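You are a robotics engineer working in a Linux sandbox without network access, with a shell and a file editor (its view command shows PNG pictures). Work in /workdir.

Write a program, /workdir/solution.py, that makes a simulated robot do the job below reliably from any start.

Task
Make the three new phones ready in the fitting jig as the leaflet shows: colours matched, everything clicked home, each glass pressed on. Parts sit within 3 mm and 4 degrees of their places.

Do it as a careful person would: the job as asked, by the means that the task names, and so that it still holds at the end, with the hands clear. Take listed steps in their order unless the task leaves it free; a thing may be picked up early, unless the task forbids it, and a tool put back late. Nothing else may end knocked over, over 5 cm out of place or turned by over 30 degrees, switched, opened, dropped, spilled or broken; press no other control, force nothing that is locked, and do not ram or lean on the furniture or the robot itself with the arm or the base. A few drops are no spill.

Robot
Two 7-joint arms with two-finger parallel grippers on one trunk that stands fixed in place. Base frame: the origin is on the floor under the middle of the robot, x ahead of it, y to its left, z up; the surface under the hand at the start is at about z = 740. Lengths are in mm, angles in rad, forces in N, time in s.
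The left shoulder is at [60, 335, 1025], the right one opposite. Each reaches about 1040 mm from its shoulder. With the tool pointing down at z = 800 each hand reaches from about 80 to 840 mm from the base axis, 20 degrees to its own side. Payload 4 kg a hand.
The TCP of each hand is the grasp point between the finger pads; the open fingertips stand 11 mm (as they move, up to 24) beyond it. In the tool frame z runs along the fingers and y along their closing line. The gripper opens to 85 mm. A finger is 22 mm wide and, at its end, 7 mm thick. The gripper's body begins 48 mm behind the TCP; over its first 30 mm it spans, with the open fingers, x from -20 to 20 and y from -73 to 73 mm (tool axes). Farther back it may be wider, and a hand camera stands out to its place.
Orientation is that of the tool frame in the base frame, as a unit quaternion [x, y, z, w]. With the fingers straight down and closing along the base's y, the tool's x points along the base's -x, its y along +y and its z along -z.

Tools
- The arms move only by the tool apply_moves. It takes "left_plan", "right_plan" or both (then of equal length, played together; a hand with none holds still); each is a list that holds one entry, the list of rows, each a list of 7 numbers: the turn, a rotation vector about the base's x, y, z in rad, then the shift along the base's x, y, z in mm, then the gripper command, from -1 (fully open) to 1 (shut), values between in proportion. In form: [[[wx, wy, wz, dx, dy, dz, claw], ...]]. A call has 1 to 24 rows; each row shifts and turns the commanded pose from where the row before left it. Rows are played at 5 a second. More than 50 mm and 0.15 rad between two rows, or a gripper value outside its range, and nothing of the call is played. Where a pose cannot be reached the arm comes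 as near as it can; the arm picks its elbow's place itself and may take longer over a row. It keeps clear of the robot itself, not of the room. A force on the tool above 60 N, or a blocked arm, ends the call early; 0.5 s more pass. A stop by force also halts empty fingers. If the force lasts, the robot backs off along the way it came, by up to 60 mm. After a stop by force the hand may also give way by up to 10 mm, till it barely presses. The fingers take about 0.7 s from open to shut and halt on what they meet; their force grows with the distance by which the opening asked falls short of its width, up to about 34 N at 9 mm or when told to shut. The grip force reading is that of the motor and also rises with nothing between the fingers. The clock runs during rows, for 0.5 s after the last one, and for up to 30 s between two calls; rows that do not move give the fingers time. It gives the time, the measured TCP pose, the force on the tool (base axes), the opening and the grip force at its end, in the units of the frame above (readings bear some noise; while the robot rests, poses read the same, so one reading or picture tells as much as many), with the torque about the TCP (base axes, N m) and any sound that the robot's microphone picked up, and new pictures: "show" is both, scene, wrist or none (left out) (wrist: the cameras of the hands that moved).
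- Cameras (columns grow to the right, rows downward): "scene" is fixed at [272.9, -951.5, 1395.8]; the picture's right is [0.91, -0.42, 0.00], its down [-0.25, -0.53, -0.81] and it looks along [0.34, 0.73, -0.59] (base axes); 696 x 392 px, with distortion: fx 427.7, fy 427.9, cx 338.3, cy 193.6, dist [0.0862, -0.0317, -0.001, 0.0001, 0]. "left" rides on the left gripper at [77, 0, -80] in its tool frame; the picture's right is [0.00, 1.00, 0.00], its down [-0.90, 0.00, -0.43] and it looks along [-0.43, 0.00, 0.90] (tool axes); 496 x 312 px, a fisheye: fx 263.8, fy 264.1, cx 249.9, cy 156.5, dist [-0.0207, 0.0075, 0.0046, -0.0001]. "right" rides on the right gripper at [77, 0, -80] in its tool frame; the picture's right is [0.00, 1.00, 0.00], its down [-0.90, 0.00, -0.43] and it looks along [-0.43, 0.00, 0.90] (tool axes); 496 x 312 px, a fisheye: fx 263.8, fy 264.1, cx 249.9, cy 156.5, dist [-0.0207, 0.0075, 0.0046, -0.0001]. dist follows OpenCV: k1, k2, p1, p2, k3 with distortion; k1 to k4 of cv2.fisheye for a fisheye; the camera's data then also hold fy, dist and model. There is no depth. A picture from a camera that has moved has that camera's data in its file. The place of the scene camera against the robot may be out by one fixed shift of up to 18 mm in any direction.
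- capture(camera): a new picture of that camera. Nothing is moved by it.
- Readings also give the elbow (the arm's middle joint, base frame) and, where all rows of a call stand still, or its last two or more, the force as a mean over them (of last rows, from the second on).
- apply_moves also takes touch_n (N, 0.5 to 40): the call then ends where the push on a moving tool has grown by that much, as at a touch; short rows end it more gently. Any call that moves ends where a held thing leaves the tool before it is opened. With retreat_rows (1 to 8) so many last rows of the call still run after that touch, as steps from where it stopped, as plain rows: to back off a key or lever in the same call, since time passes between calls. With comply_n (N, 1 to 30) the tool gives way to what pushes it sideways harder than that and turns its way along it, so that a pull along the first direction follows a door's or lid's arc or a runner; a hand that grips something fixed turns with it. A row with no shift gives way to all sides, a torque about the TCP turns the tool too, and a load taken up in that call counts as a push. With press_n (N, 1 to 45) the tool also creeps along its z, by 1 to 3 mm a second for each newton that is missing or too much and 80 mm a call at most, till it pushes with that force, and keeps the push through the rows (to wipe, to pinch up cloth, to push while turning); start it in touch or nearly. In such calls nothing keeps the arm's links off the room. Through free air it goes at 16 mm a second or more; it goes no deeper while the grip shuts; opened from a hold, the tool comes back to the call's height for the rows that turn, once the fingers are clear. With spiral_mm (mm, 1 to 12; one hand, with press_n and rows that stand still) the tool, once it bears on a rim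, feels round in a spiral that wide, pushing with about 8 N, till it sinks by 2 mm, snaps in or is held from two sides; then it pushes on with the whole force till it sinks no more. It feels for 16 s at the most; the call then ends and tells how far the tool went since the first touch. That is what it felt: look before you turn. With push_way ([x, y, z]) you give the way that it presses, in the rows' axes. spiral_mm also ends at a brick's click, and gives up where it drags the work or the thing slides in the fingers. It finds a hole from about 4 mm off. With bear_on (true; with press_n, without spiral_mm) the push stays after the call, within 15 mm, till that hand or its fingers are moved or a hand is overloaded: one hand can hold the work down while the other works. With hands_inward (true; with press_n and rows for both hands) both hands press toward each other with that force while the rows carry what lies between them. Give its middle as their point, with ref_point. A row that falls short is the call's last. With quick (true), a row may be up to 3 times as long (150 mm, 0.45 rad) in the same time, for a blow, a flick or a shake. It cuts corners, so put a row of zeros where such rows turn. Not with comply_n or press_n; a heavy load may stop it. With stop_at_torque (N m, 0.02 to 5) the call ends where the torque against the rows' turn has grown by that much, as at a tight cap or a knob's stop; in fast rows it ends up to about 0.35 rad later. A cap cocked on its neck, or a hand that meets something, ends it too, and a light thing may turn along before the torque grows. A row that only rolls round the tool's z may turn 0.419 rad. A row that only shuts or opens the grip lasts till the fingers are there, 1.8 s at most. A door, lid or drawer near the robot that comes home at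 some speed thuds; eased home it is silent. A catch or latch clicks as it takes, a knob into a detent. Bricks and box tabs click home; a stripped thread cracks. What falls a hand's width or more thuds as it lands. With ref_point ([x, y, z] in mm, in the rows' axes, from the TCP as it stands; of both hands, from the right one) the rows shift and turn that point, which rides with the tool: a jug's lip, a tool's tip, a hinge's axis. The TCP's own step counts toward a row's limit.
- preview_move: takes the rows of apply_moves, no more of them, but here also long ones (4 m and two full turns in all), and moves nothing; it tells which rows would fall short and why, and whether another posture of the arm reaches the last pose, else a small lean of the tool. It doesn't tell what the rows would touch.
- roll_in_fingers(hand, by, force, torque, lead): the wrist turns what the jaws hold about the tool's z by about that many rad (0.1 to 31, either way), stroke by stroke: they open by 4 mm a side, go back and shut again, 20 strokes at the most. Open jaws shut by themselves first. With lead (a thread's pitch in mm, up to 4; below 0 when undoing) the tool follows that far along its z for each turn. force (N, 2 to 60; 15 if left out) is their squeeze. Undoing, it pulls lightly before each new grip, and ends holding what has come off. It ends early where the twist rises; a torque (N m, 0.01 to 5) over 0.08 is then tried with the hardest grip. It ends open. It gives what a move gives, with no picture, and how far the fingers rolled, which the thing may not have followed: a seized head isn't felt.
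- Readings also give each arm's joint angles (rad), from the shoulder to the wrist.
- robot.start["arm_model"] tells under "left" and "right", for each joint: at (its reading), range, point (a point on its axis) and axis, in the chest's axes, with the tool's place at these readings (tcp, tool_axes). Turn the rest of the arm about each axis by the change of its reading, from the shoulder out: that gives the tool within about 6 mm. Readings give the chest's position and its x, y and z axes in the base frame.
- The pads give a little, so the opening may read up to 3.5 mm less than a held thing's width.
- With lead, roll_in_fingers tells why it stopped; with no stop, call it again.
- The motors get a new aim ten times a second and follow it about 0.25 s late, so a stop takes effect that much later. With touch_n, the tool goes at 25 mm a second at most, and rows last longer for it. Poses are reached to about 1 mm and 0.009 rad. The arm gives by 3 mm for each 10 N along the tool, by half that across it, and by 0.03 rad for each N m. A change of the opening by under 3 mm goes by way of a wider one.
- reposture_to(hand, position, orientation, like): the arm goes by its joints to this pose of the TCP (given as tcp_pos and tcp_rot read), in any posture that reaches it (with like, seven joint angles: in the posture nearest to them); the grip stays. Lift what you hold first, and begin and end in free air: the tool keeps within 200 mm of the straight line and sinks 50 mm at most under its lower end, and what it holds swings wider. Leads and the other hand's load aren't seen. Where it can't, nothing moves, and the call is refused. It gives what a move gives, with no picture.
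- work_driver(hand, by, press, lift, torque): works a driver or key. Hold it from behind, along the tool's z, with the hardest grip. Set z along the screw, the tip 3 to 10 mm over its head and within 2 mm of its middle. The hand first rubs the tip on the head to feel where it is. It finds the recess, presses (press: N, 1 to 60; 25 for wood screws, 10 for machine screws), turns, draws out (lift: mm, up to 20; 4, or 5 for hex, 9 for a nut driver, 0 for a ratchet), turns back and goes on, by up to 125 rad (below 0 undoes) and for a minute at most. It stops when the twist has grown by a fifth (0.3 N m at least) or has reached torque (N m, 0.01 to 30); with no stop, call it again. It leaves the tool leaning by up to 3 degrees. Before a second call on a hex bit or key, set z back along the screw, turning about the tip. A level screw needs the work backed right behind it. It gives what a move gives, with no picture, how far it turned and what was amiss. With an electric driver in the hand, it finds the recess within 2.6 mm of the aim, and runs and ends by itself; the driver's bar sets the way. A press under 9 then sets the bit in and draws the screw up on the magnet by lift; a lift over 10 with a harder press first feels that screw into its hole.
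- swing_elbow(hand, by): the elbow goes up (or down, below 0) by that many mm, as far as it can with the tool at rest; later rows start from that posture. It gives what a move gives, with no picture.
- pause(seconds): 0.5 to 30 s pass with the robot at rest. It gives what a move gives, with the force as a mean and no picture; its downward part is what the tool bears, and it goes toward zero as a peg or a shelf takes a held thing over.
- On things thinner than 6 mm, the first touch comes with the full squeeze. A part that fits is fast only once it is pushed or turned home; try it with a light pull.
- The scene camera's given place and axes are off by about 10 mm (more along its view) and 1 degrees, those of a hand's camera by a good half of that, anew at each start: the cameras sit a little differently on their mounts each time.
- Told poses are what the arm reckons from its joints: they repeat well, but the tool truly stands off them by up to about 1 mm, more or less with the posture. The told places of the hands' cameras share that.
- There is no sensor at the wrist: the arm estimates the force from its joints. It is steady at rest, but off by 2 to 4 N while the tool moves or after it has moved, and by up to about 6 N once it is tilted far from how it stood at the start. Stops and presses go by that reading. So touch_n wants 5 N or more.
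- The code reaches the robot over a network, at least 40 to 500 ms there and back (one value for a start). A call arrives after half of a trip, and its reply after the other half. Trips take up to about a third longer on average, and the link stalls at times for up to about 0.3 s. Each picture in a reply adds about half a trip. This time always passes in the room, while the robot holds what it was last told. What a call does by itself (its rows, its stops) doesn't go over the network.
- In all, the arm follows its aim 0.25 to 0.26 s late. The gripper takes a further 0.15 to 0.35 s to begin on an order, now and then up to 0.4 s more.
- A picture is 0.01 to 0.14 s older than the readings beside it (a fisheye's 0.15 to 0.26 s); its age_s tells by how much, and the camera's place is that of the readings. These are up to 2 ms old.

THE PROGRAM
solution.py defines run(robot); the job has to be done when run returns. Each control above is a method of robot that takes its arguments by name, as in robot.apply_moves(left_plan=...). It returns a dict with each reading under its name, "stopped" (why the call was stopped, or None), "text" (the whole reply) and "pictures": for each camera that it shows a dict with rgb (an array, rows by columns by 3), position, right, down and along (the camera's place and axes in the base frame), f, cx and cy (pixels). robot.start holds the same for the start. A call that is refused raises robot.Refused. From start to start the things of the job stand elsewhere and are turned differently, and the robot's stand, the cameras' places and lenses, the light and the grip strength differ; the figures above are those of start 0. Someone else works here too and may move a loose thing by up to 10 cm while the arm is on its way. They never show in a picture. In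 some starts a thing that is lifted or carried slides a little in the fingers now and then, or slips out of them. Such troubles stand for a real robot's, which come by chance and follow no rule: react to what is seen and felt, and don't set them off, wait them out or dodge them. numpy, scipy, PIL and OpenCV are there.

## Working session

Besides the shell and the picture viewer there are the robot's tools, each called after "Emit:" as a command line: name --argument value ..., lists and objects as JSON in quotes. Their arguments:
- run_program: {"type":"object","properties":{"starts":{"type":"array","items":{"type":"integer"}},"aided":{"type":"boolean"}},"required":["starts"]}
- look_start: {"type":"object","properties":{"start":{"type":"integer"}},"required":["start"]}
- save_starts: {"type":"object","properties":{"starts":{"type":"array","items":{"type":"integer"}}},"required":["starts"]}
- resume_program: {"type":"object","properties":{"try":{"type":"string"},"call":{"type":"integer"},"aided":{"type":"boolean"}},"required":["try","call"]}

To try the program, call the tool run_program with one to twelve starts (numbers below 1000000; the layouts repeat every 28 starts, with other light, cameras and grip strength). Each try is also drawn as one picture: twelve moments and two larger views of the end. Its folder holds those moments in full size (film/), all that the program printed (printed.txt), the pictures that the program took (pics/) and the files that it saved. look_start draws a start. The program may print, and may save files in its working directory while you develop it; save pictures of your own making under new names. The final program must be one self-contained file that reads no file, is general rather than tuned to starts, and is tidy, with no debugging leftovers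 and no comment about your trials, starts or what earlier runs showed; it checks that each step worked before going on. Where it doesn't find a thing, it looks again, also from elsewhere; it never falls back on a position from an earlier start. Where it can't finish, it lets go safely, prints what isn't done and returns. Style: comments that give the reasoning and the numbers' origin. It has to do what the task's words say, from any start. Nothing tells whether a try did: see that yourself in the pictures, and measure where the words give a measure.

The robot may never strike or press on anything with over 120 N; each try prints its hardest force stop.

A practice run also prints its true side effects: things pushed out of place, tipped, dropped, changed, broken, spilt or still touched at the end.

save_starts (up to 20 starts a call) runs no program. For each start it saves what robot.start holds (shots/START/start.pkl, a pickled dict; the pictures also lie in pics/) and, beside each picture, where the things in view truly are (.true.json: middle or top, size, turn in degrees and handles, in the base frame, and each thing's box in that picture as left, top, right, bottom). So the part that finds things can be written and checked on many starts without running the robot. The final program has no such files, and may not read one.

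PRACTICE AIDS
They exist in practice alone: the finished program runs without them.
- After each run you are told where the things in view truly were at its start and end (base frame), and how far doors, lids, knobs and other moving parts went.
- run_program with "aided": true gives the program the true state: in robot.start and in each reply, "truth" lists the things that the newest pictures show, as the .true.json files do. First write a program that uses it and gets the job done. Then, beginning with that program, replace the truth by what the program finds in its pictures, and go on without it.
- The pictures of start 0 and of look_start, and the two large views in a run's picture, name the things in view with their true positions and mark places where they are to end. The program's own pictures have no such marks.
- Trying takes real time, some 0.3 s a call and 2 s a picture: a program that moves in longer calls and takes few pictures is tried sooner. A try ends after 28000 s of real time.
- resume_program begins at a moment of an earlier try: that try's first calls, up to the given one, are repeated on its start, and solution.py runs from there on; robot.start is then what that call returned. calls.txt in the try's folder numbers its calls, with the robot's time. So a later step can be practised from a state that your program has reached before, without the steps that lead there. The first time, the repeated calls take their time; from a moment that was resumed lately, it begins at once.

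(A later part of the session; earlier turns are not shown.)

```bash
cd /workdir && cat src/c_view.py src/d_jig.py
```

```text
# ---------------------------------------------------------------- pictures

# Hue as a direction in the plane of log(red/green) and log(blue/green), with the table's
# colour at the origin: (middle, half the range), read off histograms of the pictures.
HUES = {"pink": (0.55, 0.45), "blue": (2.35, 0.40), "teal": (3.22, 0.26),
        "green": (3.85, 0.36), "orange": (5.7, 0.62)}
COLOURS = ("pink", "blue", "green")


def sample(image, uv):
    """Bilinear values of an image at pixel positions of any shape."""
    flat = uv.reshape(-1, 2).astype(np.float32)
    padded = np.concatenate([flat, np.zeros((-len(flat) % 512, 2), np.float32)]).reshape(-1, 512, 2)
    values = cv2.remap(image, padded, None, cv2.INTER_LINEAR, borderMode=cv2.BORDER_CONSTANT)
    return values.reshape(-1, *image.shape[2:])[:len(flat)].reshape(uv.shape[:-1] + image.shape[2:])


class View:
    """A hand camera's picture, with the pose and the opening of the hand that took it."""

    def __init__(self, picture, hand):
        self.picture, self.hand = picture, hand
        self.tool, self.opening = hand.pose, hand.width
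        u, _, v = np.linalg.svd(np.array([picture[k] for k in ("right", "down", "along")], float).T)
        self.told = Pose(np.array(picture["position"], float), u @ v)
        self.features, self.cameras = {}, {}

    @property
    def camera(self):
        key = self.hand.mount.tobytes()
        if key not in self.cameras:
            self.cameras = {key: self.told.varied(self.hand.mount)}
        return self.cameras[key]

    def project(self, points, camera=None):
        """Pixels of points, by the fisheye model of OpenCV."""
        q = (camera or self.camera).local(points)
        off_axis = np.hypot(q[..., 0], q[..., 1]) + 1e-9
        theta = np.minimum(np.arctan2(off_axis, q[..., 2]), 1.5)
        lens = self.picture
        scale = theta * np.polyval([*lens["dist"][3::-1], 1.0], theta ** 2) / off_axis
        return q[..., :2] * scale[..., None] * [lens["f"], lens["fy"]] + [lens["cx"], lens["cy"]]

    @cached_property
    def clear(self):
        """1 where the picture shows the room, 0 on its border and on the hand's own fingers."""
        mask = np.zeros(self.picture["rgb"].shape[:2], np.float32)
        mask[3:-3, 3:-3] = 1
        inner, tip = self.opening / 2, tip_reach(self.opening)
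        finger = [(12, inner - 1, tip + 1), (12, inner + 9, tip + 1), (12, inner + 17, tip - 10),
                  (14, inner + 20, tip - 40), (12, inner - 1, tip - 40)]
        links = [(18, max(inner - 6, 0), tip - 40), (18, inner + 28, tip - 39), (18, inner + 40, tip - 60),
                 (18, 66, -70), (18, max(inner - 30, 0), -70)]
        for solid, side in product((finger, links), (1, -1)):
            corners = [(x * end, y * side, z) for x, y, z in solid for end in (1, -1)]
            hull = cv2.convexHull(self.project(self.tool.place(corners)).round().astype(np.int32))
            cv2.fillConvexPoly(mask, hull, 0.0)
        return mask

    @cached_property
    def rgb(self):
        """The picture with the table's colour as (1, 1, 1); the 4 tames the grain in the dark."""
        smooth = cv2.GaussianBlur(self.picture["rgb"].astype(np.float32), (0, 0), 0.6)
        return ((smooth + 4) / (self.hand.white + 4)).astype(np.float32)

    @cached_property
    def chroma(self):
        """Saturation and hue. Shade scales all three channels alike and so changes neither."""
        log = np.log(self.rgb)
        red, blue = log[..., 0] - log[..., 1], log[..., 2] - log[..., 1]
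        return np.hypot(red, blue), np.arctan2(blue, red)

    def feature(self, name):
        """An image that is high on things of that colour or of any, on the jig's grey pads, or on
        edges; "light" and "dark" are log brightness."""
        if name not in self.features:
            saturation, hue = self.chroma
            if name in HUES:
                middle, half = HUES[name]
                image = (ramp(saturation, 0.14, 0.34) * ramp(abs(wrap(hue - middle)), half + 0.1, half - 0.1)
                         * ramp(self.rgb.max(2), 0.15, 0.25))
            elif name == "saturation":
                image = saturation
            elif name == "pad":
                image = 1 - ramp(saturation, 0.2, 0.8)
            elif name == "edges":
                log = cv2.GaussianBlur(np.log(self.rgb), (0, 0), 0.8)
                slope = np.linalg.norm(np.dstack([cv2.Sobel(log, -1, *order) / 8 for order in ((1, 0), (0, 1))]), axis=2)
                image = np.tanh(slope / (4 * np.median(slope[self.clear > 0]) + 0.01))
            else:
                image = np.log(self.rgb.mean(2)) * {"light": 1, "dark": -1}[name]
            self.features[name] = image
        return self.features[name]

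    def chart(self, name, points):
        """A feature at points in the room, and whether the camera has a fair view of them."""
        uv, eye = self.project(points), self.camera.p
        steep = flat_distance(points, eye) < 1.6 * (eye[2] - points[..., 2])
        return sample(self.feature(name), uv), steep & (sample(self.clear, uv) > 0.99)

    def table_colour(self):
        """The commonest colour of the picture: a median, drawn to the pixels of like hue."""
        pixels = self.picture["rgb"][self.clear > 0] + 4.0
        white = np.median(pixels, axis=0)
        for limit in (0.3, 0.15, 0.08):
            white = np.median(pixels[np.ptp(np.log(pixels / white), axis=1) < limit], axis=0)
        return white - 4


class Survey:
    """Several pictures as one: each point is taken from the nearest camera that sees it."""

    def __init__(self, views):
        self.views = views

    def chart(self, name, points):
        values, nearest = np.zeros(points.shape[:-1], np.float32), np.full(points.shape[:-1], np.inf)
        for view, rows in product(self.views, np.array_split(np.arange(len(points)), 1 + points.size // 200000)):
            value, seen = view.chart(name, points[rows])
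            distance = np.where(seen, np.linalg.norm(points[rows] - view.camera.p, axis=-1), np.inf)
            values[rows] = np.where(distance < nearest[rows], value, values[rows])
            nearest[rows] = np.minimum(distance, nearest[rows])
        return values, nearest < np.inf

    def view_of(self, point):
        """The picture that shows most of what lies round a point, and the nearest of those."""
        area = level_grid(point, 70, 70, 14.0)
        return max(self.views, key=lambda view: view.chart("light", area)[1].mean()
                   - np.linalg.norm(view.camera.p - point) / 500)


def level_grid(centre, half_x, half_y, step):
    """Points of a level plane through centre, rows along x and columns along y."""
    xs, ys = np.arange(-half_x, half_x + 1e-6, step), np.arange(-half_y, half_y + 1e-6, step)
    return np.stack(np.broadcast_arrays(xs[:, None], ys[None, :], 0.0), axis=-1) + centre


# ---------------------------------------------------------------- fitting edges

@dataclass
class Edge:
    """Points along an edge of a thing, in its own frame; the normals point outward.

    The feature is high on the inner side, or, with `line`, only on the edge itself.
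    """
    feature: str
    points: np.ndarray
    normals: np.ndarray
    tangents: np.ndarray = None        # level edges need none
    line: bool = False
    least: float = 0.25                # the smallest step of the feature that counts

    def __post_init__(self):
        if self.tangents is None:
            self.tangents = np.cross(Z, self.normals)

    def only(self, keep):
        return replace(self, points=self.points[keep], normals=self.normals[keep], tangents=self.tangents[keep])


def wall_edge(feature, points, normals, foot, rim, eye, **more):
    """An upright wall's silhouette: at its foot where the eye sees the wall, else at its rim."""
    hidden = ((eye - points) * normals).sum(1) < 0
    return Edge(feature, points + np.where(hidden, rim, foot)[:, None] * Z, normals, **more)


def box_edge(feature, low, high, eye, step):
    """A box's silhouette: the edges between a face that the eye sees and one that it doesn't."""
    ends, axes, found = np.array([low, high], float), np.eye(3), []
    for k, p, q in product(range(3), (0, 1), (0, 1)):
        i, j = (k + 1) % 3, (k + 2) % 3
        faces = (2 * p - 1) * axes[i], (2 * q - 1) * axes[j]
        corner = ends[p, i] * axes[i] + ends[q, j] * axes[j]
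        if ((eye - corner) @ faces[0] > 0) != ((eye - corner) @ faces[1] > 0):
            found += [(corner + t * axes[k], unit(faces[0] + faces[1]), axes[k])
                      for t in np.arange(ends[0, k] + step, ends[1, k] - step / 2, step)]
    return Edge(feature, *np.array(found).transpose(1, 0, 2))


@dataclass
class Matches:
    """Points of an edge, and where a picture shows it across each of them."""
    view: View
    points: np.ndarray
    target: np.ndarray
    across: np.ndarray
    found: np.ndarray
    visible: np.ndarray

    def misses(self, pose, camera=None):
        return ((self.view.project(pose.place(self.points), camera) - self.target) * self.across).sum(1)


def match_edge(view, edge, pose, radius):
    """Search the picture across an edge, `radius` pixels each way from where it is expected."""
    uv, ahead, outside = view.project(pose.place([edge.points, edge.points + 0.5 * edge.tangents,
                                                  edge.points + 0.5 * edge.normals]))
    along = unit(ahead - uv)
    across = along[:, ::-1] * [-1, 1]
    across *= np.sign(((outside - uv) * across).sum(1))[:, None]
    steps = np.arange(-radius - 3, radius + 3.1, 0.5)
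    spots = (uv[:, None, None] + steps[:, None, None] * across[:, None, None]
             + np.array([-1.0, 0.0, 1.0])[:, None] * along[:, None, None])
    profile = sample(view.feature(edge.feature), spots).mean(2)
    clear = cv2.erode(sample(view.clear, spots[:, :, 1]), np.ones((1, 9))) > 0.99
    if edge.line:
        # Of two clear lines the nearer one wins, not the brighter one.
        rise = profile - np.maximum(np.roll(profile, 4, 1), np.roll(profile, -4, 1))
        strength = np.minimum(rise, 2.5 * edge.least) + 0.2 * edge.least * np.tanh(5 * rise)
    else:
        rise = np.roll(profile, 3, 1) - np.roll(profile, -3, 1)
        strength = np.minimum(rise, 4 * edge.least) + 0.1 * rise
    score = strength * clear * (abs(steps) <= radius) * (1 - 0.4 * (steps / radius) ** 2)
    rows, best = np.arange(len(uv)), score.argmax(1).clip(6, len(steps) - 7)
    # The features are not linear in the light, so the edge's exact place is taken from the
    # colours themselves: the middle of their change from the inner side to the outer one.
    colours = sample(view.rgb, spots).mean(2)[rows[:, None], best[:, None] + np.arange(-5, 6)]
    if edge.line:
        grey = colours.mean(2)[:, 1:-1]
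        weight = np.maximum(grey - np.maximum(grey[:, :1], grey[:, -1:]), 0)
    else:
        change = (colours[:, 2:] - colours[:, :-2]) * unit(colours[:, 8] - colours[:, 2])[:, None]
        weight = np.maximum(change.sum(2), 0) ** 2
    offset = steps[best] + (weight @ np.arange(-2, 2.1, 0.5)) / (weight.sum(1) + 1e-9)
    return Matches(view, edge.points, uv + offset[:, None] * across, across,
                   score[rows, best] > edge.least, clear[:, len(steps) // 2])


def robust_step(misses, spread, start, tolerance):
    """Parameters that make misses(parameters) small, drawn toward zero by their spread."""
    value, spread = np.array(start, float), np.asarray(spread, float)
    for _ in range(4):
        now = misses(value)
        slopes = np.stack([(misses(value + 0.1 * axis) - now) / 0.1 for axis in np.eye(len(value))], 1)
        weights = 1 / (1 + (now / tolerance) ** 2) ** 2
        normal = slopes.T @ (slopes * weights[:, None]) + np.diag(spread ** -2)
        value -= np.linalg.solve(normal, slopes.T @ (weights * now) + value * spread ** -2)
    return value


def fit_edges(thing, guess, views, spread, radii=(10, 6, 3, 2)):
    """The pose near guess at which a thing's edges lie on those in the pictures, and the share
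    of their visible points that do. `spread` tells how far it may be off on each of its axes."""
    change = np.zeros(6)
    for radius in radii:
        now = guess.varied(change)
        matches = [match_edge(view, edge, now, radius) for view in views
                   for edge in thing.edges(now.local(view.camera.p)) if len(edge.points)]

        def misses(six):
            pose = guess.varied(six)
            return np.concatenate([m.misses(pose)[m.found] for m in matches])

        change = robust_step(misses, spread, change, 0.5 * radius)
    visible = sum(m.visible.sum() for m in matches)
    total = sum(len(m.points) for m in matches)
    return guess.varied(change), (abs(misses(change)) < 1.0).sum() / max(visible, 0.5 * total)


# ---------------------------------------------------------------- the jig

JIG_TOP = TABLE + 12
JIG_SIZE = (173.0, 305.0)
BAYS = (100.0, 0.0, -100.0)            # their middles along the jig's y
HOLDER_TOP, HOLE_PITCH = TABLE + 10, 85.0


def pad_edge():
    """The straight parts of the three dark pads' edges, clear of the corner brackets."""
    points, normals = rounded_outline(124, 60, 0.1, 3.5)
    free = (abs(points[:, 0]) < 39) | (abs(points[:, 1]) < 15)
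    return Edge("pad", np.concatenate([points[free] + y * Y for y in BAYS]),
                np.tile(normals[free], (3, 1)))


def find_jig(view):
    """The jig's rough pose from its teal plate, if the picture shows all of it."""
    step = 2.0
    grid = level_grid([600, 0, JIG_TOP], 300, 450, step)
    teal, seen = view.chart("teal", grid)
    plate = cv2.morphologyEx(((teal > 0.5) & seen).astype(np.uint8), cv2.MORPH_CLOSE, np.ones((5, 5)))
    plate = cv2.morphologyEx(plate, cv2.MORPH_OPEN, np.ones((4, 4)))
    for contour in cv2.findContours(plate, cv2.RETR_EXTERNAL, cv2.CHAIN_APPROX_SIMPLE)[0]:
        (x, y), sides, degrees = cv2.minAreaRect(contour[..., ::-1].copy())
        if np.allclose(np.sort(sides) * step, JIG_SIZE, rtol=0.12):
            yaw = np.radians(degrees + 90 * (sides[0] > sides[1]))
            return Pose.level(*(grid[0, 0] + step * np.array([x, y, 0])), wrap(2 * yaw) / 2)
    return None


def fit_mount(hand, jig, views):
    """Solve for the camera's mount and the jig's place together.

    Shifted views fix the mount's turn, turned views its shift; the jig's known height
    fixes the rest. Gives the share of the pads' edges that the result explains.
    """
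    pads, value = pad_edge(), np.zeros(9)

    def posed(value):
        return jig.varied([*value[6:8], 0, 0, 0, value[8]])

    # The first picture, from high up, gave the jig; it settles before the others join.
    for count, radius in [(1, 8), (1, 4), (99, 16), (99, 12), (99, 8), (99, 5), (99, 3), (99, 2), (99, 2)]:
        matches = [match_edge(view, pads, posed(value), radius) for view in views[:count]]

        def misses(value):
            return np.concatenate([m.misses(posed(value), m.view.told.varied(value[:6]))[m.found]
                                   for m in matches])

        value = robust_step(misses, [4, 4, 8, 8, 8, 8, 10, 10, 30], value, 0.5 * radius)
        hand.mount = value[:6]
    hand.jig = posed(value)
    return (abs(misses(value)) < 1.0).sum() / max(sum(m.visible.sum() for m in matches), 1)


def calibrate(hand):
    """Find the jig and how the camera sits on this hand. Gives the pictures that it took."""
    for x, y in ((590, -30), (590, 150), (590, -200), (470, 0), (700, 0)):
        hand.travel(hand.view_pose(np.array([x, y, JIG_TOP]), 330), 920)
        views = [hand.look()]
        hand.white = views[0].table_colour()
        jig = find_jig(views[0])
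        if jig is None:
            continue
        target = jig.place([0, 30 * hand.sign, 0])
        for yaw, height, aside in ((0, 170, 0.35), (0, 140, -0.2), (1.0, 190, 0), (2.1, 190, 0),
                                   (np.pi, 150, 0.3), (np.pi, 180, -0.3)):
            hand.travel(hand.view_pose(target, height, 0.3, aside, hand.sign * yaw), 800)
            views.append(hand.look())
        if fit_mount(hand, jig, views) > 0.6:
            return views
    raise Setback("the jig was not found")


def mean_chart(views, feature, points):
    """A feature at points of the jig's frame, averaged over the pictures that show them."""
    values, seen = map(np.array, zip(*(view.chart(feature, view.hand.jig.place(points)) for view in views)))
    return (values * seen).sum(0) / np.maximum(seen.sum(0), 1)


def read_labels(views):
    """Which bay is for which colour, from the coloured labels along the jig's near edge."""
    label = level_grid([-77, 0, 0], 4, 24, 2.0)
    shown = {(colour, y): mean_chart(views, colour, label + y * Y).mean() for colour in COLOURS for y in BAYS}
    order = max(permutations(BAYS), key=lambda ys: sum(shown[pair] for pair in zip(COLOURS, ys)))
    return dict(zip(COLOURS, order))


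def find_holder(views):
    """The strap holder's top in the jig's frame: a bar behind it with three dark holes."""
    step = 0.5
    grid = level_grid([150, 0, HOLDER_TOP - JIG_TOP], 55, 180, step)
    dark = mean_chart(views, "dark", grid).astype(np.float32)
    # The holes are 6 across. A cord may hide one, so no single hole counts for too much.
    dots = np.tanh(2 * (cv2.GaussianBlur(dark, (0, 0), 1.5 / step) - cv2.GaussianBlur(dark, (0, 0), 4 / step)))
    best = (0.0, None)
    for yaw in np.arange(-0.15, 0.151, 0.005):
        rows, columns = np.round(HOLE_PITCH / step * heading(yaw + np.pi / 2)[:2]).astype(int)
        score = sum(np.roll(dots, (k * rows, k * columns), (0, 1)) for k in (-1, 0, 1))
        score[:, :columns] = score[:, -columns:] = 0
        at = np.unravel_index(score.argmax(), score.shape)
        if score[at] > best[0]:
            best = (score[at], Pose.level(*grid[at], yaw))
    if best[0] < 0.9:
        raise Setback("the strap holder was not found")
    return best[1]


def find_leaflet(views, holder):
    """The middle of the leaflet's foot in the jig's frame: the clearest line of its length."""
    step = 2.0
    grid = level_grid([holder.p[0] + 140, 0, TABLE + 4 - JIG_TOP], 120, 400, step)
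    edges = mean_chart(views, "edges", grid).astype(np.float32)
    lines = edges - (np.roll(edges, 5, 0) + np.roll(edges, -5, 0)) / 4 - 0.25
    best = (-np.inf, None)
    for yaw in np.arange(-0.2, 0.201, 0.01):
        along = np.arange(-LEAFLET_HALF, LEAFLET_HALF + 1, step)[:, None] / step * heading(yaw + np.pi / 2)[:2]
        kernel = np.zeros((61, len(along) + 10), np.float32)
        kernel[tuple(np.round(along + np.array(kernel.shape) // 2).astype(int).T)] = 1
        score = cv2.filter2D(lines, -1, kernel, borderType=cv2.BORDER_CONSTANT)
        if score.max() > best[0]:
            best = (score.max(), Pose.level(*grid[np.unravel_index(score.argmax(), score.shape)] - [2, 0, 4], yaw))
    return best[1]
```

```bash
cd /workdir && cat src/e_parts.py src/f_buttons.py
```

```text
# ---------------------------------------------------------------- the flat parts

# How far a guessed pose may be off along and about its axes, in mm and mrad.
LEVEL = (6, 6, 0.05, 0.5, 0.5, 100)    # lying flat at a known height
LOOSE = (6, 6, 8, 80, 80, 100)
SLID = (4, 0.3, 3, 3, 60, 10)          # between the fingers, it can only slide along the pads
STEP = 2.0                             # mm between the points of a chart that is searched


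def rounded_distance(points, length, width, radius):
    """The distance of points from a rounded rectangle's outline, below 0 inside it."""
    q = abs(points[..., :2]) - [length / 2 - radius, width / 2 - radius]
    return np.linalg.norm(np.maximum(q, 0), axis=-1) + np.minimum(q.max(-1), 0) - radius


def likeliest(fits):
    """Of several fits, each a pose and its share of the edges, the best."""
    return max(fits, key=lambda fit: fit[1])


def over_jig(hand, point):
    return (abs(hand.jig.local(point)[:2]) < np.divide(JIG_SIZE, 2)).all()


def mean_at(view, feature, pose, points, mean=np.mean):
    """The feature's mean over those of a thing's points that the picture shows, or nan."""
    value, seen = view.chart(feature, pose.place(points))
    return mean(value[seen]) if seen.any() else np.nan


def at_height(pose, height, eye):
    """The pose, moved along the line of sight to that height."""
    return Pose(eye + (pose.p - eye) * (height - eye[2]) / (pose.p[2] - eye[2]), pose.R)


def box(pose, x, y, half_x, half_y, top):
    """An obstacle, given in a thing's frame: middle, yaw, half sizes and the top's height."""
    slope = half_x * abs(pose.R[2, 0]) + half_y * abs(pose.R[2, 1])
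    middle = pose.place([x, y, top])
    return [middle[0], middle[1], pose.yaw, half_x, half_y, middle[2] + slope]


class Part:
    """A flat part. Its frame lies in the middle of its underside, x along its length.

    size: length, width, height, corner radius. rest: how high its stand holds it over the
    table. seat: how high it lies over the jig's top once it is home. least: the lowest score
    of its pattern that is worth a closer look.
    """
    two_ways = False                   # whether it fits turned end for end
    bites = ((0.0, 1.5, 0.0),)         # grips: where along it, the tips' height over its underside, cost
    slacks = (14.0, 7.0)               # how much wider than it they come down: as a rule, and at least
    squeeze = 0.0                      # the opening asked for; 0 is the hardest grip
    steepest = 0.28                    # the tool's pitch at which the pads still get a good hold
    rolls = (0.0,)                     # leaning across a low part, the upper finger would miss it
    hover = 16.0                       # how high over its goal it is looked at in the fingers
    snaps, push = True, 16.0           # whether it clicks home, and the force to press it with
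    astride = 0.0                      # the opening of the empty fingers as they push on it

    @property
    def width(self):
        return self.size[1]

    def grip(self, spot, height, flip, pitch):
        """The tool's pose in the part's frame; the lower corner of the fingers is at that height."""
        axes = tool_axes(flip, -pitch * Y)
        tips = np.array([spot, 0, height + FINGER_HALF * abs(np.sin(pitch))])
        return Pose(tips - tip_reach(self.width) * axes[:, 2], axes)

    def boxes(self, pose):
        return [box(pose, 0, 0, self.size[0] / 2, self.size[1] / 2, self.size[2])]

    def stand(self, pose):
        """Its share of the stand under it, half a pitch (85) to each side: a plate with two rails."""
        return [box(pose, 0, 0, 55, 42, -7), box(pose, -30, 0, 3, 42, 0), box(pose, 30, 0, 3, 42, 0)]

    def pattern(self, distance):
        """Where the feature is high and where low, by the distance from the outline."""
        return (distance > -14) & (distance < -1.5), (distance > 1.5) & (distance < 6)

    def spot(self, source, centre, reach, height):
        """Rough poses at that height, each after its score, from a match every 7.5 degrees."""
        grid = level_grid([*centre[:2], height + self.size[2]], *np.add(reach, 76), STEP)
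        value, seen = source.chart(self.feature, grid)
        seen = seen.astype(np.float32)
        best, best_yaw = np.zeros(seen.shape), np.zeros(seen.shape)
        patch = level_grid([0, 0, 0], 76, 76, STEP)
        for yaw in np.arange(24) * np.pi / 24 - np.pi / 2:
            distance = rounded_distance(patch @ turn(Z * yaw), *self.size[:2], self.size[3])
            score = 0
            for zone, sign in zip(self.pattern(distance), (1, -1)):
                kernel = (zone / zone.sum()).astype(np.float32)
                cover, total = (cv2.filter2D(image, -1, kernel, borderType=cv2.BORDER_CONSTANT)
                                for image in (seen, value * seen))
                score = score + np.where(cover > 0.7, sign * total / np.maximum(cover, 0.7), -9)
            best_yaw[score > best] = yaw
            best = np.maximum(best, score)
        found = []
        while best.max() > self.least and len(found) < 12:
            at = np.unravel_index(best.argmax(), best.shape)
            found.append((best[at], Pose.level(*grid[at][:2], height, best_yaw[at])))
            best[flat_distance(grid, grid[at]) < 45] = 0
        return found

    def lying(self, rough, view):
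        """Level poses that look like a rough one in the picture, at the heights where it may lie flat."""
        heights = [JIG_TOP + self.seat] if over_jig(view.hand, rough.p) else {TABLE, TABLE + self.rest}
        return [at_height(Pose.level(*rough.p, rough.yaw), height, view.camera.p) for height in heights]

    def slide(self, starts, view):
        """The best fit near one of these poses that keeps its height and its tilt."""
        fits = []
        for x, y in ((0, 0), (5, 0), (-5, 0), (0, 11), (0, -11), (11, 0), (-11, 0)):    # past look-alike edges
            fits += [fit_edges(self, start.varied([x, y, 0, 0, 0, 0]), [view], LEVEL) for start in starts]
            if likeliest(fits)[1] > 0.88:
                break
        return likeliest(fits)

    def fit(self, rough, view):
        """The exact pose near a rough one, and the share of the edges that bear it out.

        One picture tells height and tilt poorly, so they are freed only on clear evidence.
        """
        level, share = self.slide(self.lying(rough, view), view)
        if share > 0.8:
            return level, share
        free, better = likeliest(fit_edges(self, start, [view], LOOSE) for start in (rough, level))
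        return (free, better) if better > share + 0.15 and self.can_lie(free) else (level, share)

    def triangulate(self, pose, views):
        """The same from two pictures, which tell the height to about 2 mm."""
        free, share = likeliest(fit_edges(self, at_height(pose, pose.p[2] + rise, views[0].camera.p), views, LOOSE)
                                for rise in (0, -7, 7, -14, 14))
        level = min(self.lying(free, views[0]), key=lambda start: abs(start.p[2] - free.p[2]))
        level, its_share = fit_edges(self, level, views, LEVEL)
        flat = abs(level.p[2] - free.p[2]) < 2.5 and (free.tilt < 0.05 or its_share > share - 0.15)
        if flat or free.p[2] < TABLE + 3 or its_share > share or not self.can_lie(free):
            return level, its_share
        return free, share

    def refit(self, pose, view):
        """Bring up to date a pose whose height and tilt are known."""
        return self.slide([pose], view)

    def can_lie(self, pose):
        """Whether it is over the table, with its lowest corner no higher than a finished phone."""
        corners = pose.place(rounded_outline(*self.size[:2], 1.0, 200.0)[0])
        return pose.p[2] > TABLE - 6 and corners[:, 2].min() < TABLE + 28

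    def likeness(self, view, pose):
        """How well the thing's shade suits such a part, from 0 to 1; other things have its outline too."""
        return 1.0

    def settle(self, rough, view, unmarked=0.49):
        """As fit, with x toward the part's far end. A thing counts for less without its marks."""
        pose, share = self.fit(rough, view)
        share *= max(np.nan_to_num(self.likeness(view, pose)), 0.3)
        if self.two_ways:
            return pose, share
        ahead, behind = np.nan_to_num([self.mark(view, way) for way in (pose, pose.reversed())])
        return pose if ahead > behind else pose.reversed(), share * (1 if abs(ahead - behind) > 0.25 else unmarked)

    def in_hand(self, expected, view):
        """Where the part truly is between the fingers; None if it isn't seen there."""
        fits = [fit_edges(self, expected, [view], spread, radii) for spread, radii in
                (((4, 0.3, 0.05, 0.5, 0.5, 5), (6, 4, 3, 2)), (SLID, (6, 4, 3, 2)), (SLID, (20, 12, 7, 4, 3, 2)))]
        pose, share = likeliest((pose, share - 0.08 * k) for k, (pose, share) in enumerate(fits))
        return pose if share > 0.35 else None


class Case(Part):
    """A tray with a gap in each long wall, a camera hole and an eyelet at its far end."""
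    size, rest, seat, least = (127.0, 62.0, 7.0, 9.5), 0.0, 0.0, 0.55
    bites, squeeze = ((-27.0, 1.5, 0.0), (27.0, 1.5, 0.0)), 56.0    # beside the gaps, and gently
    snaps, push = False, 8.0                      # it only lies between the bay's brackets
    EYELET = np.array([72.5, 12.0, 6.0])

    def __init__(self, colour):
        self.name, self.feature = f"{colour} case", colour

    def boxes(self, pose):
        return [box(pose, 0, 0, 63.5, 31, 1.5), box(pose, *self.EYELET[:2], 6, 6, 6),
                *(box(pose, 62 * end, 0, 2, 31, 7) for end in (1, -1)),
                *(box(pose, 39 * end, 29.5 * side, 24.5, 2, 7) for end, side in product((1, -1), repeat=2))]

    def edges(self, eye):
        points, normals = rounded_outline(126.5, 61.8, 9.5, 2.5)    # its rim and foot are rounded off
        whole = (abs(points[:, 0]) > 17) & ((abs(points[:, 0]) < 60) | (abs(points[:, 1]) < 4)
                                            | (points[:, 0] * points[:, 1] < 0))
        return [wall_edge(self.feature, points[whole], normals[whole], 1.3, 6.8, eye)]

    def mark(self, view, pose):
        ring = [self.EYELET - Z + 4.5 * heading(a) for a in np.arange(8) * np.pi / 4]
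        hole = [(x, -14, 1) for x in range(32, 46, 2)]
        return np.nanmean([mean_at(view, self.feature, pose, ring),
                           1 - mean_at(view, self.feature, pose, hole), 0.0]) * 1.5


class Phone(Part):
    """Its black face ends 0.8 inside the frame; the home bar is at its near end."""
    name, feature = "phone", "dark"
    size, rest, seat, least = (122.0, 57.0, 8.3, 7.5), 11.0, 1.5, 0.5
    push = 22.0                        # it snaps at about 10 N; the reading may be 5 too high

    def edges(self, eye):
        points, normals = rounded_outline(120.5, 55.3, 7, 2.5)
        return [Edge("dark", points + self.size[2] * Z, normals, least=0.2)]

    def likeness(self, view, pose):
        # Its face has up to 0.3 of the table's brightness, the stand inside a bumper about 0.5.
        face = level_grid([0, 0, self.size[2]], 50, 20, 5.0)
        return ramp(np.exp(mean_at(view, "light", pose, face, np.median)), 0.5, 0.3)

    def mark(self, view, pose):
        bar = np.array([(-55, y, self.size[2]) for y in range(-5, 6)])
        light = {d: mean_at(view, "light", pose, bar + d * X) for d in (-3.5, -1, 0, 1, 4)}
        return max(light[-1], light[0], light[1]) - max(light[-3.5], light[4])


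class Bumper(Part):
    """A white frame, 3.8 wide."""
    name, feature, two_ways = "bumper", "light", True
    size, rest, seat, least = (127.0, 62.0, 5.0, 9.0), 11.0, 7.0, 0.25
    # It is so low that the fingers reach under it where they can; the case's gaps leave room for that.
    bites, squeeze = ((0.0, -2.0, 0.0), (0.0, 0.5, 1.0), (-18.0, 0.5, 2.5), (18.0, 0.5, 2.5)), 56.0
    astride = 52.0                     # a fingertip on each long rail

    def pattern(self, distance):
        return abs(distance + 2) < 2, (abs(distance + 2) > 4.5) & (abs(distance + 2) < 8)

    def edges(self, eye):
        points, normals = rounded_outline(126.7, 61.8, 9, 3.0)
        # Its walls lie in shade, so the bright band ends short of their foot.
        return [wall_edge("light", points, normals, 2.0, 5.0, eye, least=0.12),
                wall_edge("light", points - 3.8 * normals, -normals, 3.5, 4.7, eye, least=0.12)]

    def likeness(self, view, pose):
        # It is brighter than the table and has no colour, unlike the rim of a case with a phone in it.
        rim = rounded_outline(123, 58, 7.0, 6.0)[0] + self.size[2] * Z
        light, saturation = (mean_at(view, name, pose, rim, np.median) for name in ("light", "saturation"))
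        return ramp(np.exp(light), 0.55, 0.9) * ramp(saturation, 0.3, 0.15)


class Glass(Part):
    """Clear but for a pale border; its orange tab is a plate with an upright fin to grip."""
    name, feature, two_ways = "glass", "orange", True
    size, rest, seat = (117.0, 52.0, 19.0, 5.0), 8.0, 9.8
    width, bites, steepest, slacks = 2.0, ((0.0, 4.0, 0.0),), 0.42, (28.0,)
    rolls = (0.0, -0.08, 0.08, -0.16, 0.16, -0.24, 0.24)    # the pads set the fin straight
    hover = 65.0                       # any lower, its border and the bumper's rim run together
    snaps, push, astride = False, 25.0, 24.0      # a fingertip each side of the tab's plate

    class Tab:
        @staticmethod
        def edges(eye):
            plate = box_edge("orange", (-15, -8, 0.7), (15, 8, 1.7), eye, 1.5)
            fin = box_edge("orange", (-15, -1, 1.7), (15, 1, 19), eye, 1.5)
            # Where the one stands before the other, orange meets orange and shows no edge.
            behind = eye + (fin.points - eye) * ((eye[2] - 1.7) / (eye[2] - fin.points[:, 2]))[:, None]
            share = eye[1] / (eye[1] - plate.points[:, 1] + 1e-6)
            before = eye + (plate.points - eye) * share[:, None]
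            return [plate.only((share > 1) | (abs(before[:, 0]) > 16) | (abs(before[:, 2] - 10) > 10)),
                    fin.only((abs(behind[:, 0]) > 16) | (abs(behind[:, 1]) > 9))]

    def boxes(self, pose):
        return [box(pose, 0, 0, 58.5, 26, 1.7), box(pose, 0, 0, 15, 2, 19)]

    def stand(self, pose):
        return [box(pose, 0, 0, 64, 40, 0)]

    def edges(self, eye):
        points, normals = rounded_outline(115.5, 50, 4.5, 3.5)
        return [*self.Tab.edges(eye), Edge("light", points + 0.7 * Z, normals, line=True, least=0.04)]

    def spot(self, source, centre, reach, height):
        grid = level_grid([*centre[:2], height + 4], *reach, 1.0)
        orange, seen = source.chart("orange", grid)
        _, _, stats, middles = cv2.connectedComponentsWithStats(((orange > 0.5) & seen).astype(np.uint8))
        # The plate alone covers 480 square mm, and with the fin seen aslant up to twice that.
        return [(-abs(np.log(area / 650)), Pose.level(*(grid[0, 0] + [row, column, -4])))
                for area, (column, row) in zip(stats[1:, cv2.CC_STAT_AREA], middles[1:]) if 200 < area < 2000]

    def fit(self, rough, view):
        # The tab first: the border is faint, and the print on the stand looks much like it.
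        starts = [rough.varied([0, 0, 0, 0, 0, 1000 * k * np.pi / 6]) for k in range(6)]
        pose, share = likeliest(fit_edges(self.Tab, start, [view], (6, 6, 4, 30, 30, 300), (8, 5, 3, 2)) for start in starts)
        if not over_jig(view.hand, pose.p):            # a bumper's rim looks like the border too
            pose = fit_edges(self, pose, [view], (2, 2, 3, 50, 50, 40), (6, 4, 3, 2))[0]
        # The stand's print fakes up to 5 degrees of pitch; the fingers set a small tilt right.
        if pose.tilt < 0.11:
            level = min(self.lying(pose, view), key=lambda start: abs(start.p[2] - pose.p[2]))
            near = abs(level.p[2] - pose.p[2]) < 2
            pose = fit_edges(self.Tab, level, [view], LEVEL, (3, 2))[0] if near else Pose.level(*pose.p, pose.yaw)
        return pose, share * self.can_lie(pose)

    refit = fit                        # the tab, standing up, shows its height in one picture


def parts_for(colour):
    """What goes into a bay, in the leaflet's order."""
    return Case(colour), Phone(), Bumper(), Glass()
# ---------------------------------------------------------------- the strap buttons
# A button is a cylinder, 14 wide and 14 high, on a pin 6 long; its strap, a loop of 4 mm
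# cord, leaves it 10 under the top. Its frame lies in the cylinder's middle, with z toward
# the top and x toward the strap.

BUTTON_RADIUS, BUTTON_HALF, PIN, PIN_RADIUS = 7.0, 7.0, 6.0, 2.3
BEARINGS = 12                          # directions that edges are sorted into


def edge_maps(view):
    """For each direction, how clearly an edge across it runs through each pixel (0 to 1).

    Any change of colour or shade counts, as a button may lie in a case of its own colour.
    """
    log = cv2.GaussianBlur(np.log(view.rgb), (0, 0), 0.7)
    du, dv = (cv2.Sobel(log, -1, *order, ksize=3) / 8 for order in ((1, 0), (0, 1)))
    angles = np.arange(BEARINGS) * np.pi / BEARINGS
    across = np.array([np.linalg.norm(np.cos(a) * du + np.sin(a) * dv, axis=2) for a in angles], np.float32)
    strongest = across.max(0)
    grain = 2.5 * np.median(strongest[view.clear > 0]) + 0.01
    scale = cv2.dilate(strongest, np.ones((3, 3))) + grain
    return np.maximum(across - 0.7 * np.roll(across, BEARINGS // 2, 0), 0) / scale


def hides(button, eye, points):
    """Whether a button's cylinder lies between the points and the eye; with -eye, behind them."""
    way = unit(eye - points)[..., None, :] * np.arange(1.0, 30, 1.5)[:, None]
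    x, y, z = np.moveaxis(button.local(points[..., None, :] + way), -1, 0)
    return ((np.hypot(x, y) < BUTTON_RADIUS) & (abs(z) < BUTTON_HALF)).any(-1)


class ButtonView:
    """Scores guesses of a button's pose against one picture."""

    def __init__(self, view, colour):
        # Glare can wash a button's top out and shift its hue toward that of the light.
        saturation, hue = view.chroma
        washed = (ramp(view.rgb.max(2), 0.9, 1.1) * ramp(saturation, 0.08, 0.16) * ramp(saturation, 0.55, 0.4)
                  * ramp(abs(wrap(hue - HUES[colour][0])), 0.9, 0.7))
        self.view, self.colour = view, np.maximum(view.feature(colour), washed)
        self.edges = np.concatenate(edge_maps(view))    # stacked, so that one look-up serves all
        # How deep each pixel lies within the colour; the pin's speck on a button's foot is filled in.
        filled = (cv2.blur(self.colour, (3, 3)) > 0.3).astype(np.uint8)
        _, labels, stats, _ = cv2.connectedComponentsWithStats(1 - filled)
        filled[(stats[:, 2:4].max(1) < 20)[labels]] = 1
        self.depth = cv2.distanceTransform(filled, cv2.DIST_L2, 3)

    def lens(self, centres):
        """Pixels of the centres, pixels per mm round them, and unit vectors to the camera."""
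        uv = self.view.project(centres[:, None] + np.vstack([np.zeros(3), np.eye(3)]))
        return uv[:, 0], uv[:, 1:] - uv[:, :1], unit(self.view.camera.p - centres)

    def edge_at(self, uv, tangent):
        bearing = np.round((np.arctan2(tangent[..., 1], tangent[..., 0]) / np.pi + 0.5) * BEARINGS) % BEARINGS
        rows = len(self.colour)
        return sample(self.edges, np.stack([uv[..., 0], uv[..., 1].clip(0, rows - 1) + rows * bearing], -1))

    def blob(self, centres):
        """Whether the picture shows each centre, and how well it is ringed by edges; -1 where
        the colour doesn't fill a disc round it, as on a bare cord."""
        uv, slopes, _ = self.lens(centres)
        scale = np.linalg.norm(slopes, axis=(1, 2)) / np.sqrt(2)
        angles = np.arange(16) * np.pi / 8
        ring = np.stack([np.cos(angles), np.sin(angles)], 1)
        ringed = np.max([self.edge_at(uv[:, None] + radius * scale[:, None, None] * ring, ring[:, ::-1] * [-1, 1])
                         for radius in (7.0, 8.0, 9.0, 10.0)], 0).mean(1)
        return sample(self.view.clear, uv) > 0.99, np.where(sample(self.depth, uv) > 3.2 * scale, ringed, -1)

    def score(self, centres, axes):
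        """How much of each cylinder's outline and rim is seen, less what speaks against it."""
        uv, slopes, to_eye = self.lens(centres)
        facing = (axes * to_eye).sum(1, keepdims=True)
        near = axes * np.where(facing < 0, -1, 1)       # toward the end whose face is seen
        side = unit(np.cross(near, to_eye) + 1e-6)
        front = np.cross(side, near)
        a, s, f = (np.einsum("ni,nij->nj", vector, slopes)[:, None] for vector in (near, side, front))
        uv = uv[:, None]

        def rim(angles, end, radius=BUTTON_RADIUS):
            cos, sin = np.cos(angles)[:, None], np.sin(angles)[:, None]
            return uv + end * a + radius * (cos * f + sin * s), cos * s - sin * f

        steps = np.linspace(-5, 5, 5)[:, None]
        parts = [rim((np.arange(20) + 0.5) * np.pi / 10, BUTTON_HALF),
                 rim((np.arange(10) - 4.5) * np.pi / 10, -BUTTON_HALF),
                 *((uv + steps * a + way * BUTTON_RADIUS * s, a + 0 * steps) for way in (1, -1))]
        points, tangents = (np.concatenate(column, 1) for column in zip(*parts))
        # Each point counts by the length of edge that it stands for.
        lengths = np.linalg.norm(tangents, axis=2) * np.r_[[BUTTON_RADIUS * np.pi / 10] * 30, [2.5] * 10]
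        weights = lengths * (sample(self.view.clear, points) > 0.99)
        outline = (self.edge_at(points, tangents) * weights).sum(1) / np.maximum(weights.sum(1), 0.7 * lengths.sum(1))
        ring = np.arange(8) * np.pi / 4
        inside = np.concatenate([rim(ring, end, 5.0)[0] for end in (5.5, -5.5)], 1)
        foreign = ((1 - sample(self.colour, inside)) * sample(self.view.clear, inside)).mean(1)
        outside = np.concatenate([rim(ring[:5] - np.pi / 2 + (end > 0) * np.pi, end, 9.5)[0] for end in (8.5, -8.5)], 1)
        apart = ((1 - sample(self.colour, outside)) * sample(self.view.clear, outside)).mean(1)
        return outline - 0.5 * foreign + 0.12 * apart

    def pin(self, button):
        """How much speaks for a pin at the foot of that pose, or, below 0, against it.

        The pin is bare metal, light or dark by turns; it has an outline, and lacks the colour.
        """
        axis, eye = button.R[:, 2], self.view.camera.p
        side = PIN_RADIUS * unit(np.cross(axis, eye - button.p))
        stem = button.p - (BUTTON_HALF + np.linspace(1, PIN - 0.5, 6))[:, None] * axis
        uv = self.view.project(np.array([stem, stem + side, stem - side, stem + axis]))
        shown = ~hides(button, eye, stem) * sample(self.view.clear, uv[0])
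        outline = np.mean([self.edge_at(edge, uv[3] - uv[0]) for edge in uv[1:3]], 0)
        before_face = hides(button, 2 * button.p - eye, stem)
        return np.mean(shown * (outline - 0.25 + before_face * (0.5 - sample(self.colour, uv[0]))))


def joint_score(scorers, centres, axes):
    """The mean score over the pictures; one that doesn't show the place counts for a third."""
    seen = sum(sample(scorer.view.clear, scorer.view.project(centres)) for scorer in scorers)
    return sum(scorer.score(centres, axes) for scorer in scorers) / (seen + (len(scorers) - seen) / 3)


def axes_to_try():
    """Directions about 17 degrees apart, from upright to level."""
    return np.array([np.cos(tilt) * Z + np.sin(tilt) * heading(2 * np.pi * k / count)
                     for tilt, count in zip(np.linspace(0.01, np.pi / 2, 6), (1, 6, 12, 17, 20, 21))
                     for k in range(count)])


def polish_button(scorers, centre, axis):
    """Climb to the best score in ever smaller steps. Gives score, centre and axis."""
    moves = np.array(list(product((0, -1, 1), repeat=5)), float)
    for step in (1.0, 1.0, 0.6, 0.6, 0.35, 0.35, 0.2):
        first = unit(np.cross(axis, X + 0.3 * Y + 0.1 * Z))
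        centres = centre + step * moves[:, :3]
        axes = unit(axis + 0.13 * step * moves[:, 3:] @ np.array([first, np.cross(axis, first)]))
        scores = joint_score(scorers, centres, axes)
        scores -= 0.05 * np.maximum(TABLE + BUTTON_RADIUS - 1 - centres[:, 2], 0)    # not into the table
        centre, axis = centres[scores.argmax()], axes[scores.argmax()]
    return scores.max(), centre, axis


def button_frame(scorers, centre, axis):
    """Tell the top from the pin's end, and find the side on which the strap leaves."""
    ring = np.array([heading(a) for a in np.arange(24) * np.pi / 12])

    def reading(axis):
        frame = Pose(centre, turn(swing(Z, axis)))
        # A cord must show in all pictures; in some, the button itself stands in for it.
        root = frame.place([radius * ring - 3 * Z for radius in (9.0, 10.5, 12.0)])
        pixels = [scorer.view.project(root) for scorer in scorers]
        cord = np.min([np.maximum(sample(scorer.colour, uv), 1 - sample(scorer.view.clear, uv))
                       for scorer, uv in zip(scorers, pixels)], 0).mean(0)
        hidden = np.min([hides(frame, scorer.view.camera.p, root) for scorer in scorers], 0).mean(0)
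        cord = np.convolve(np.tile(cord * (1 - 0.7 * hidden), 3), np.hanning(5) / 2, "same")[24:48]
        strap = frame.R @ ring[cord.argmax()]
        pin = np.mean([scorer.pin(frame) for scorer in scorers]) + 0.05 * axis[2]
        pin -= 0.1 * max(TABLE - 2 - frame.place(-(BUTTON_HALF + PIN) * Z)[2], 0)    # not into the table
        return Pose(centre, np.column_stack([strap, np.cross(axis, strap), axis])), pin + 0.15 * cord.max()

    return likeliest([reading(axis), reading(-axis)])[0]


def find_button(views, colour, near, reach, avoid=()):
    """The pose of the button of that colour within `reach` of a point, and its score.

    It is not looked for at the points in `avoid`, such as a case's eyelet, which looks alike.
    """
    scorers = [ButtonView(view, colour) for view in views]
    level = level_grid([*near[:2], 0], reach, reach, 1.5).reshape(-1, 3)
    centres = np.concatenate([level + z * Z for z in np.arange(TABLE + 7, TABLE + 42, 2.0)])
    for point in avoid:
        centres = centres[np.linalg.norm(centres - point, axis=1) > 9]
    # Cheap tests first: the colour in every picture, then edges all round.
    pixels = [view.project(centres) for view in views]
    seen = np.array([sample(view.clear, uv) > 0.99 for view, uv in zip(views, pixels)])
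    coloured = np.array([sample(scorer.depth, uv) > 0.5 for scorer, uv in zip(scorers, pixels)])
    centres = centres[(coloured | ~seen).all(0) & (seen.sum(0) >= 2)]
    if len(centres) == 0:
        return None, 0.0
    seen, ringed = map(np.array, zip(*(scorer.blob(centres) for scorer in scorers)))
    centres = centres[np.argsort(-(ringed * seen).sum(0) / (seen.sum(0) + 1.5))[:500]]
    axes = axes_to_try()
    pairs = np.repeat(centres, len(axes), 0), np.tile(axes, (len(centres), 1))
    scores = np.concatenate([joint_score(scorers, pairs[0][some], pairs[1][some])
                             for some in np.array_split(np.arange(len(pairs[0])), 20)])
    tries = []
    for _ in range(6):
        best = scores.argmax()
        tries.append(polish_button(scorers, pairs[0][best], pairs[1][best]))
        alike = (np.linalg.norm(pairs[0] - pairs[0][best], axis=1) < 5) & (abs(pairs[1] @ pairs[1][best]) > 0.85)
        scores[alike] = -9
    score, centre, axis = max(tries, key=lambda found: found[0])
    return button_frame(scorers, centre, axis), score
```

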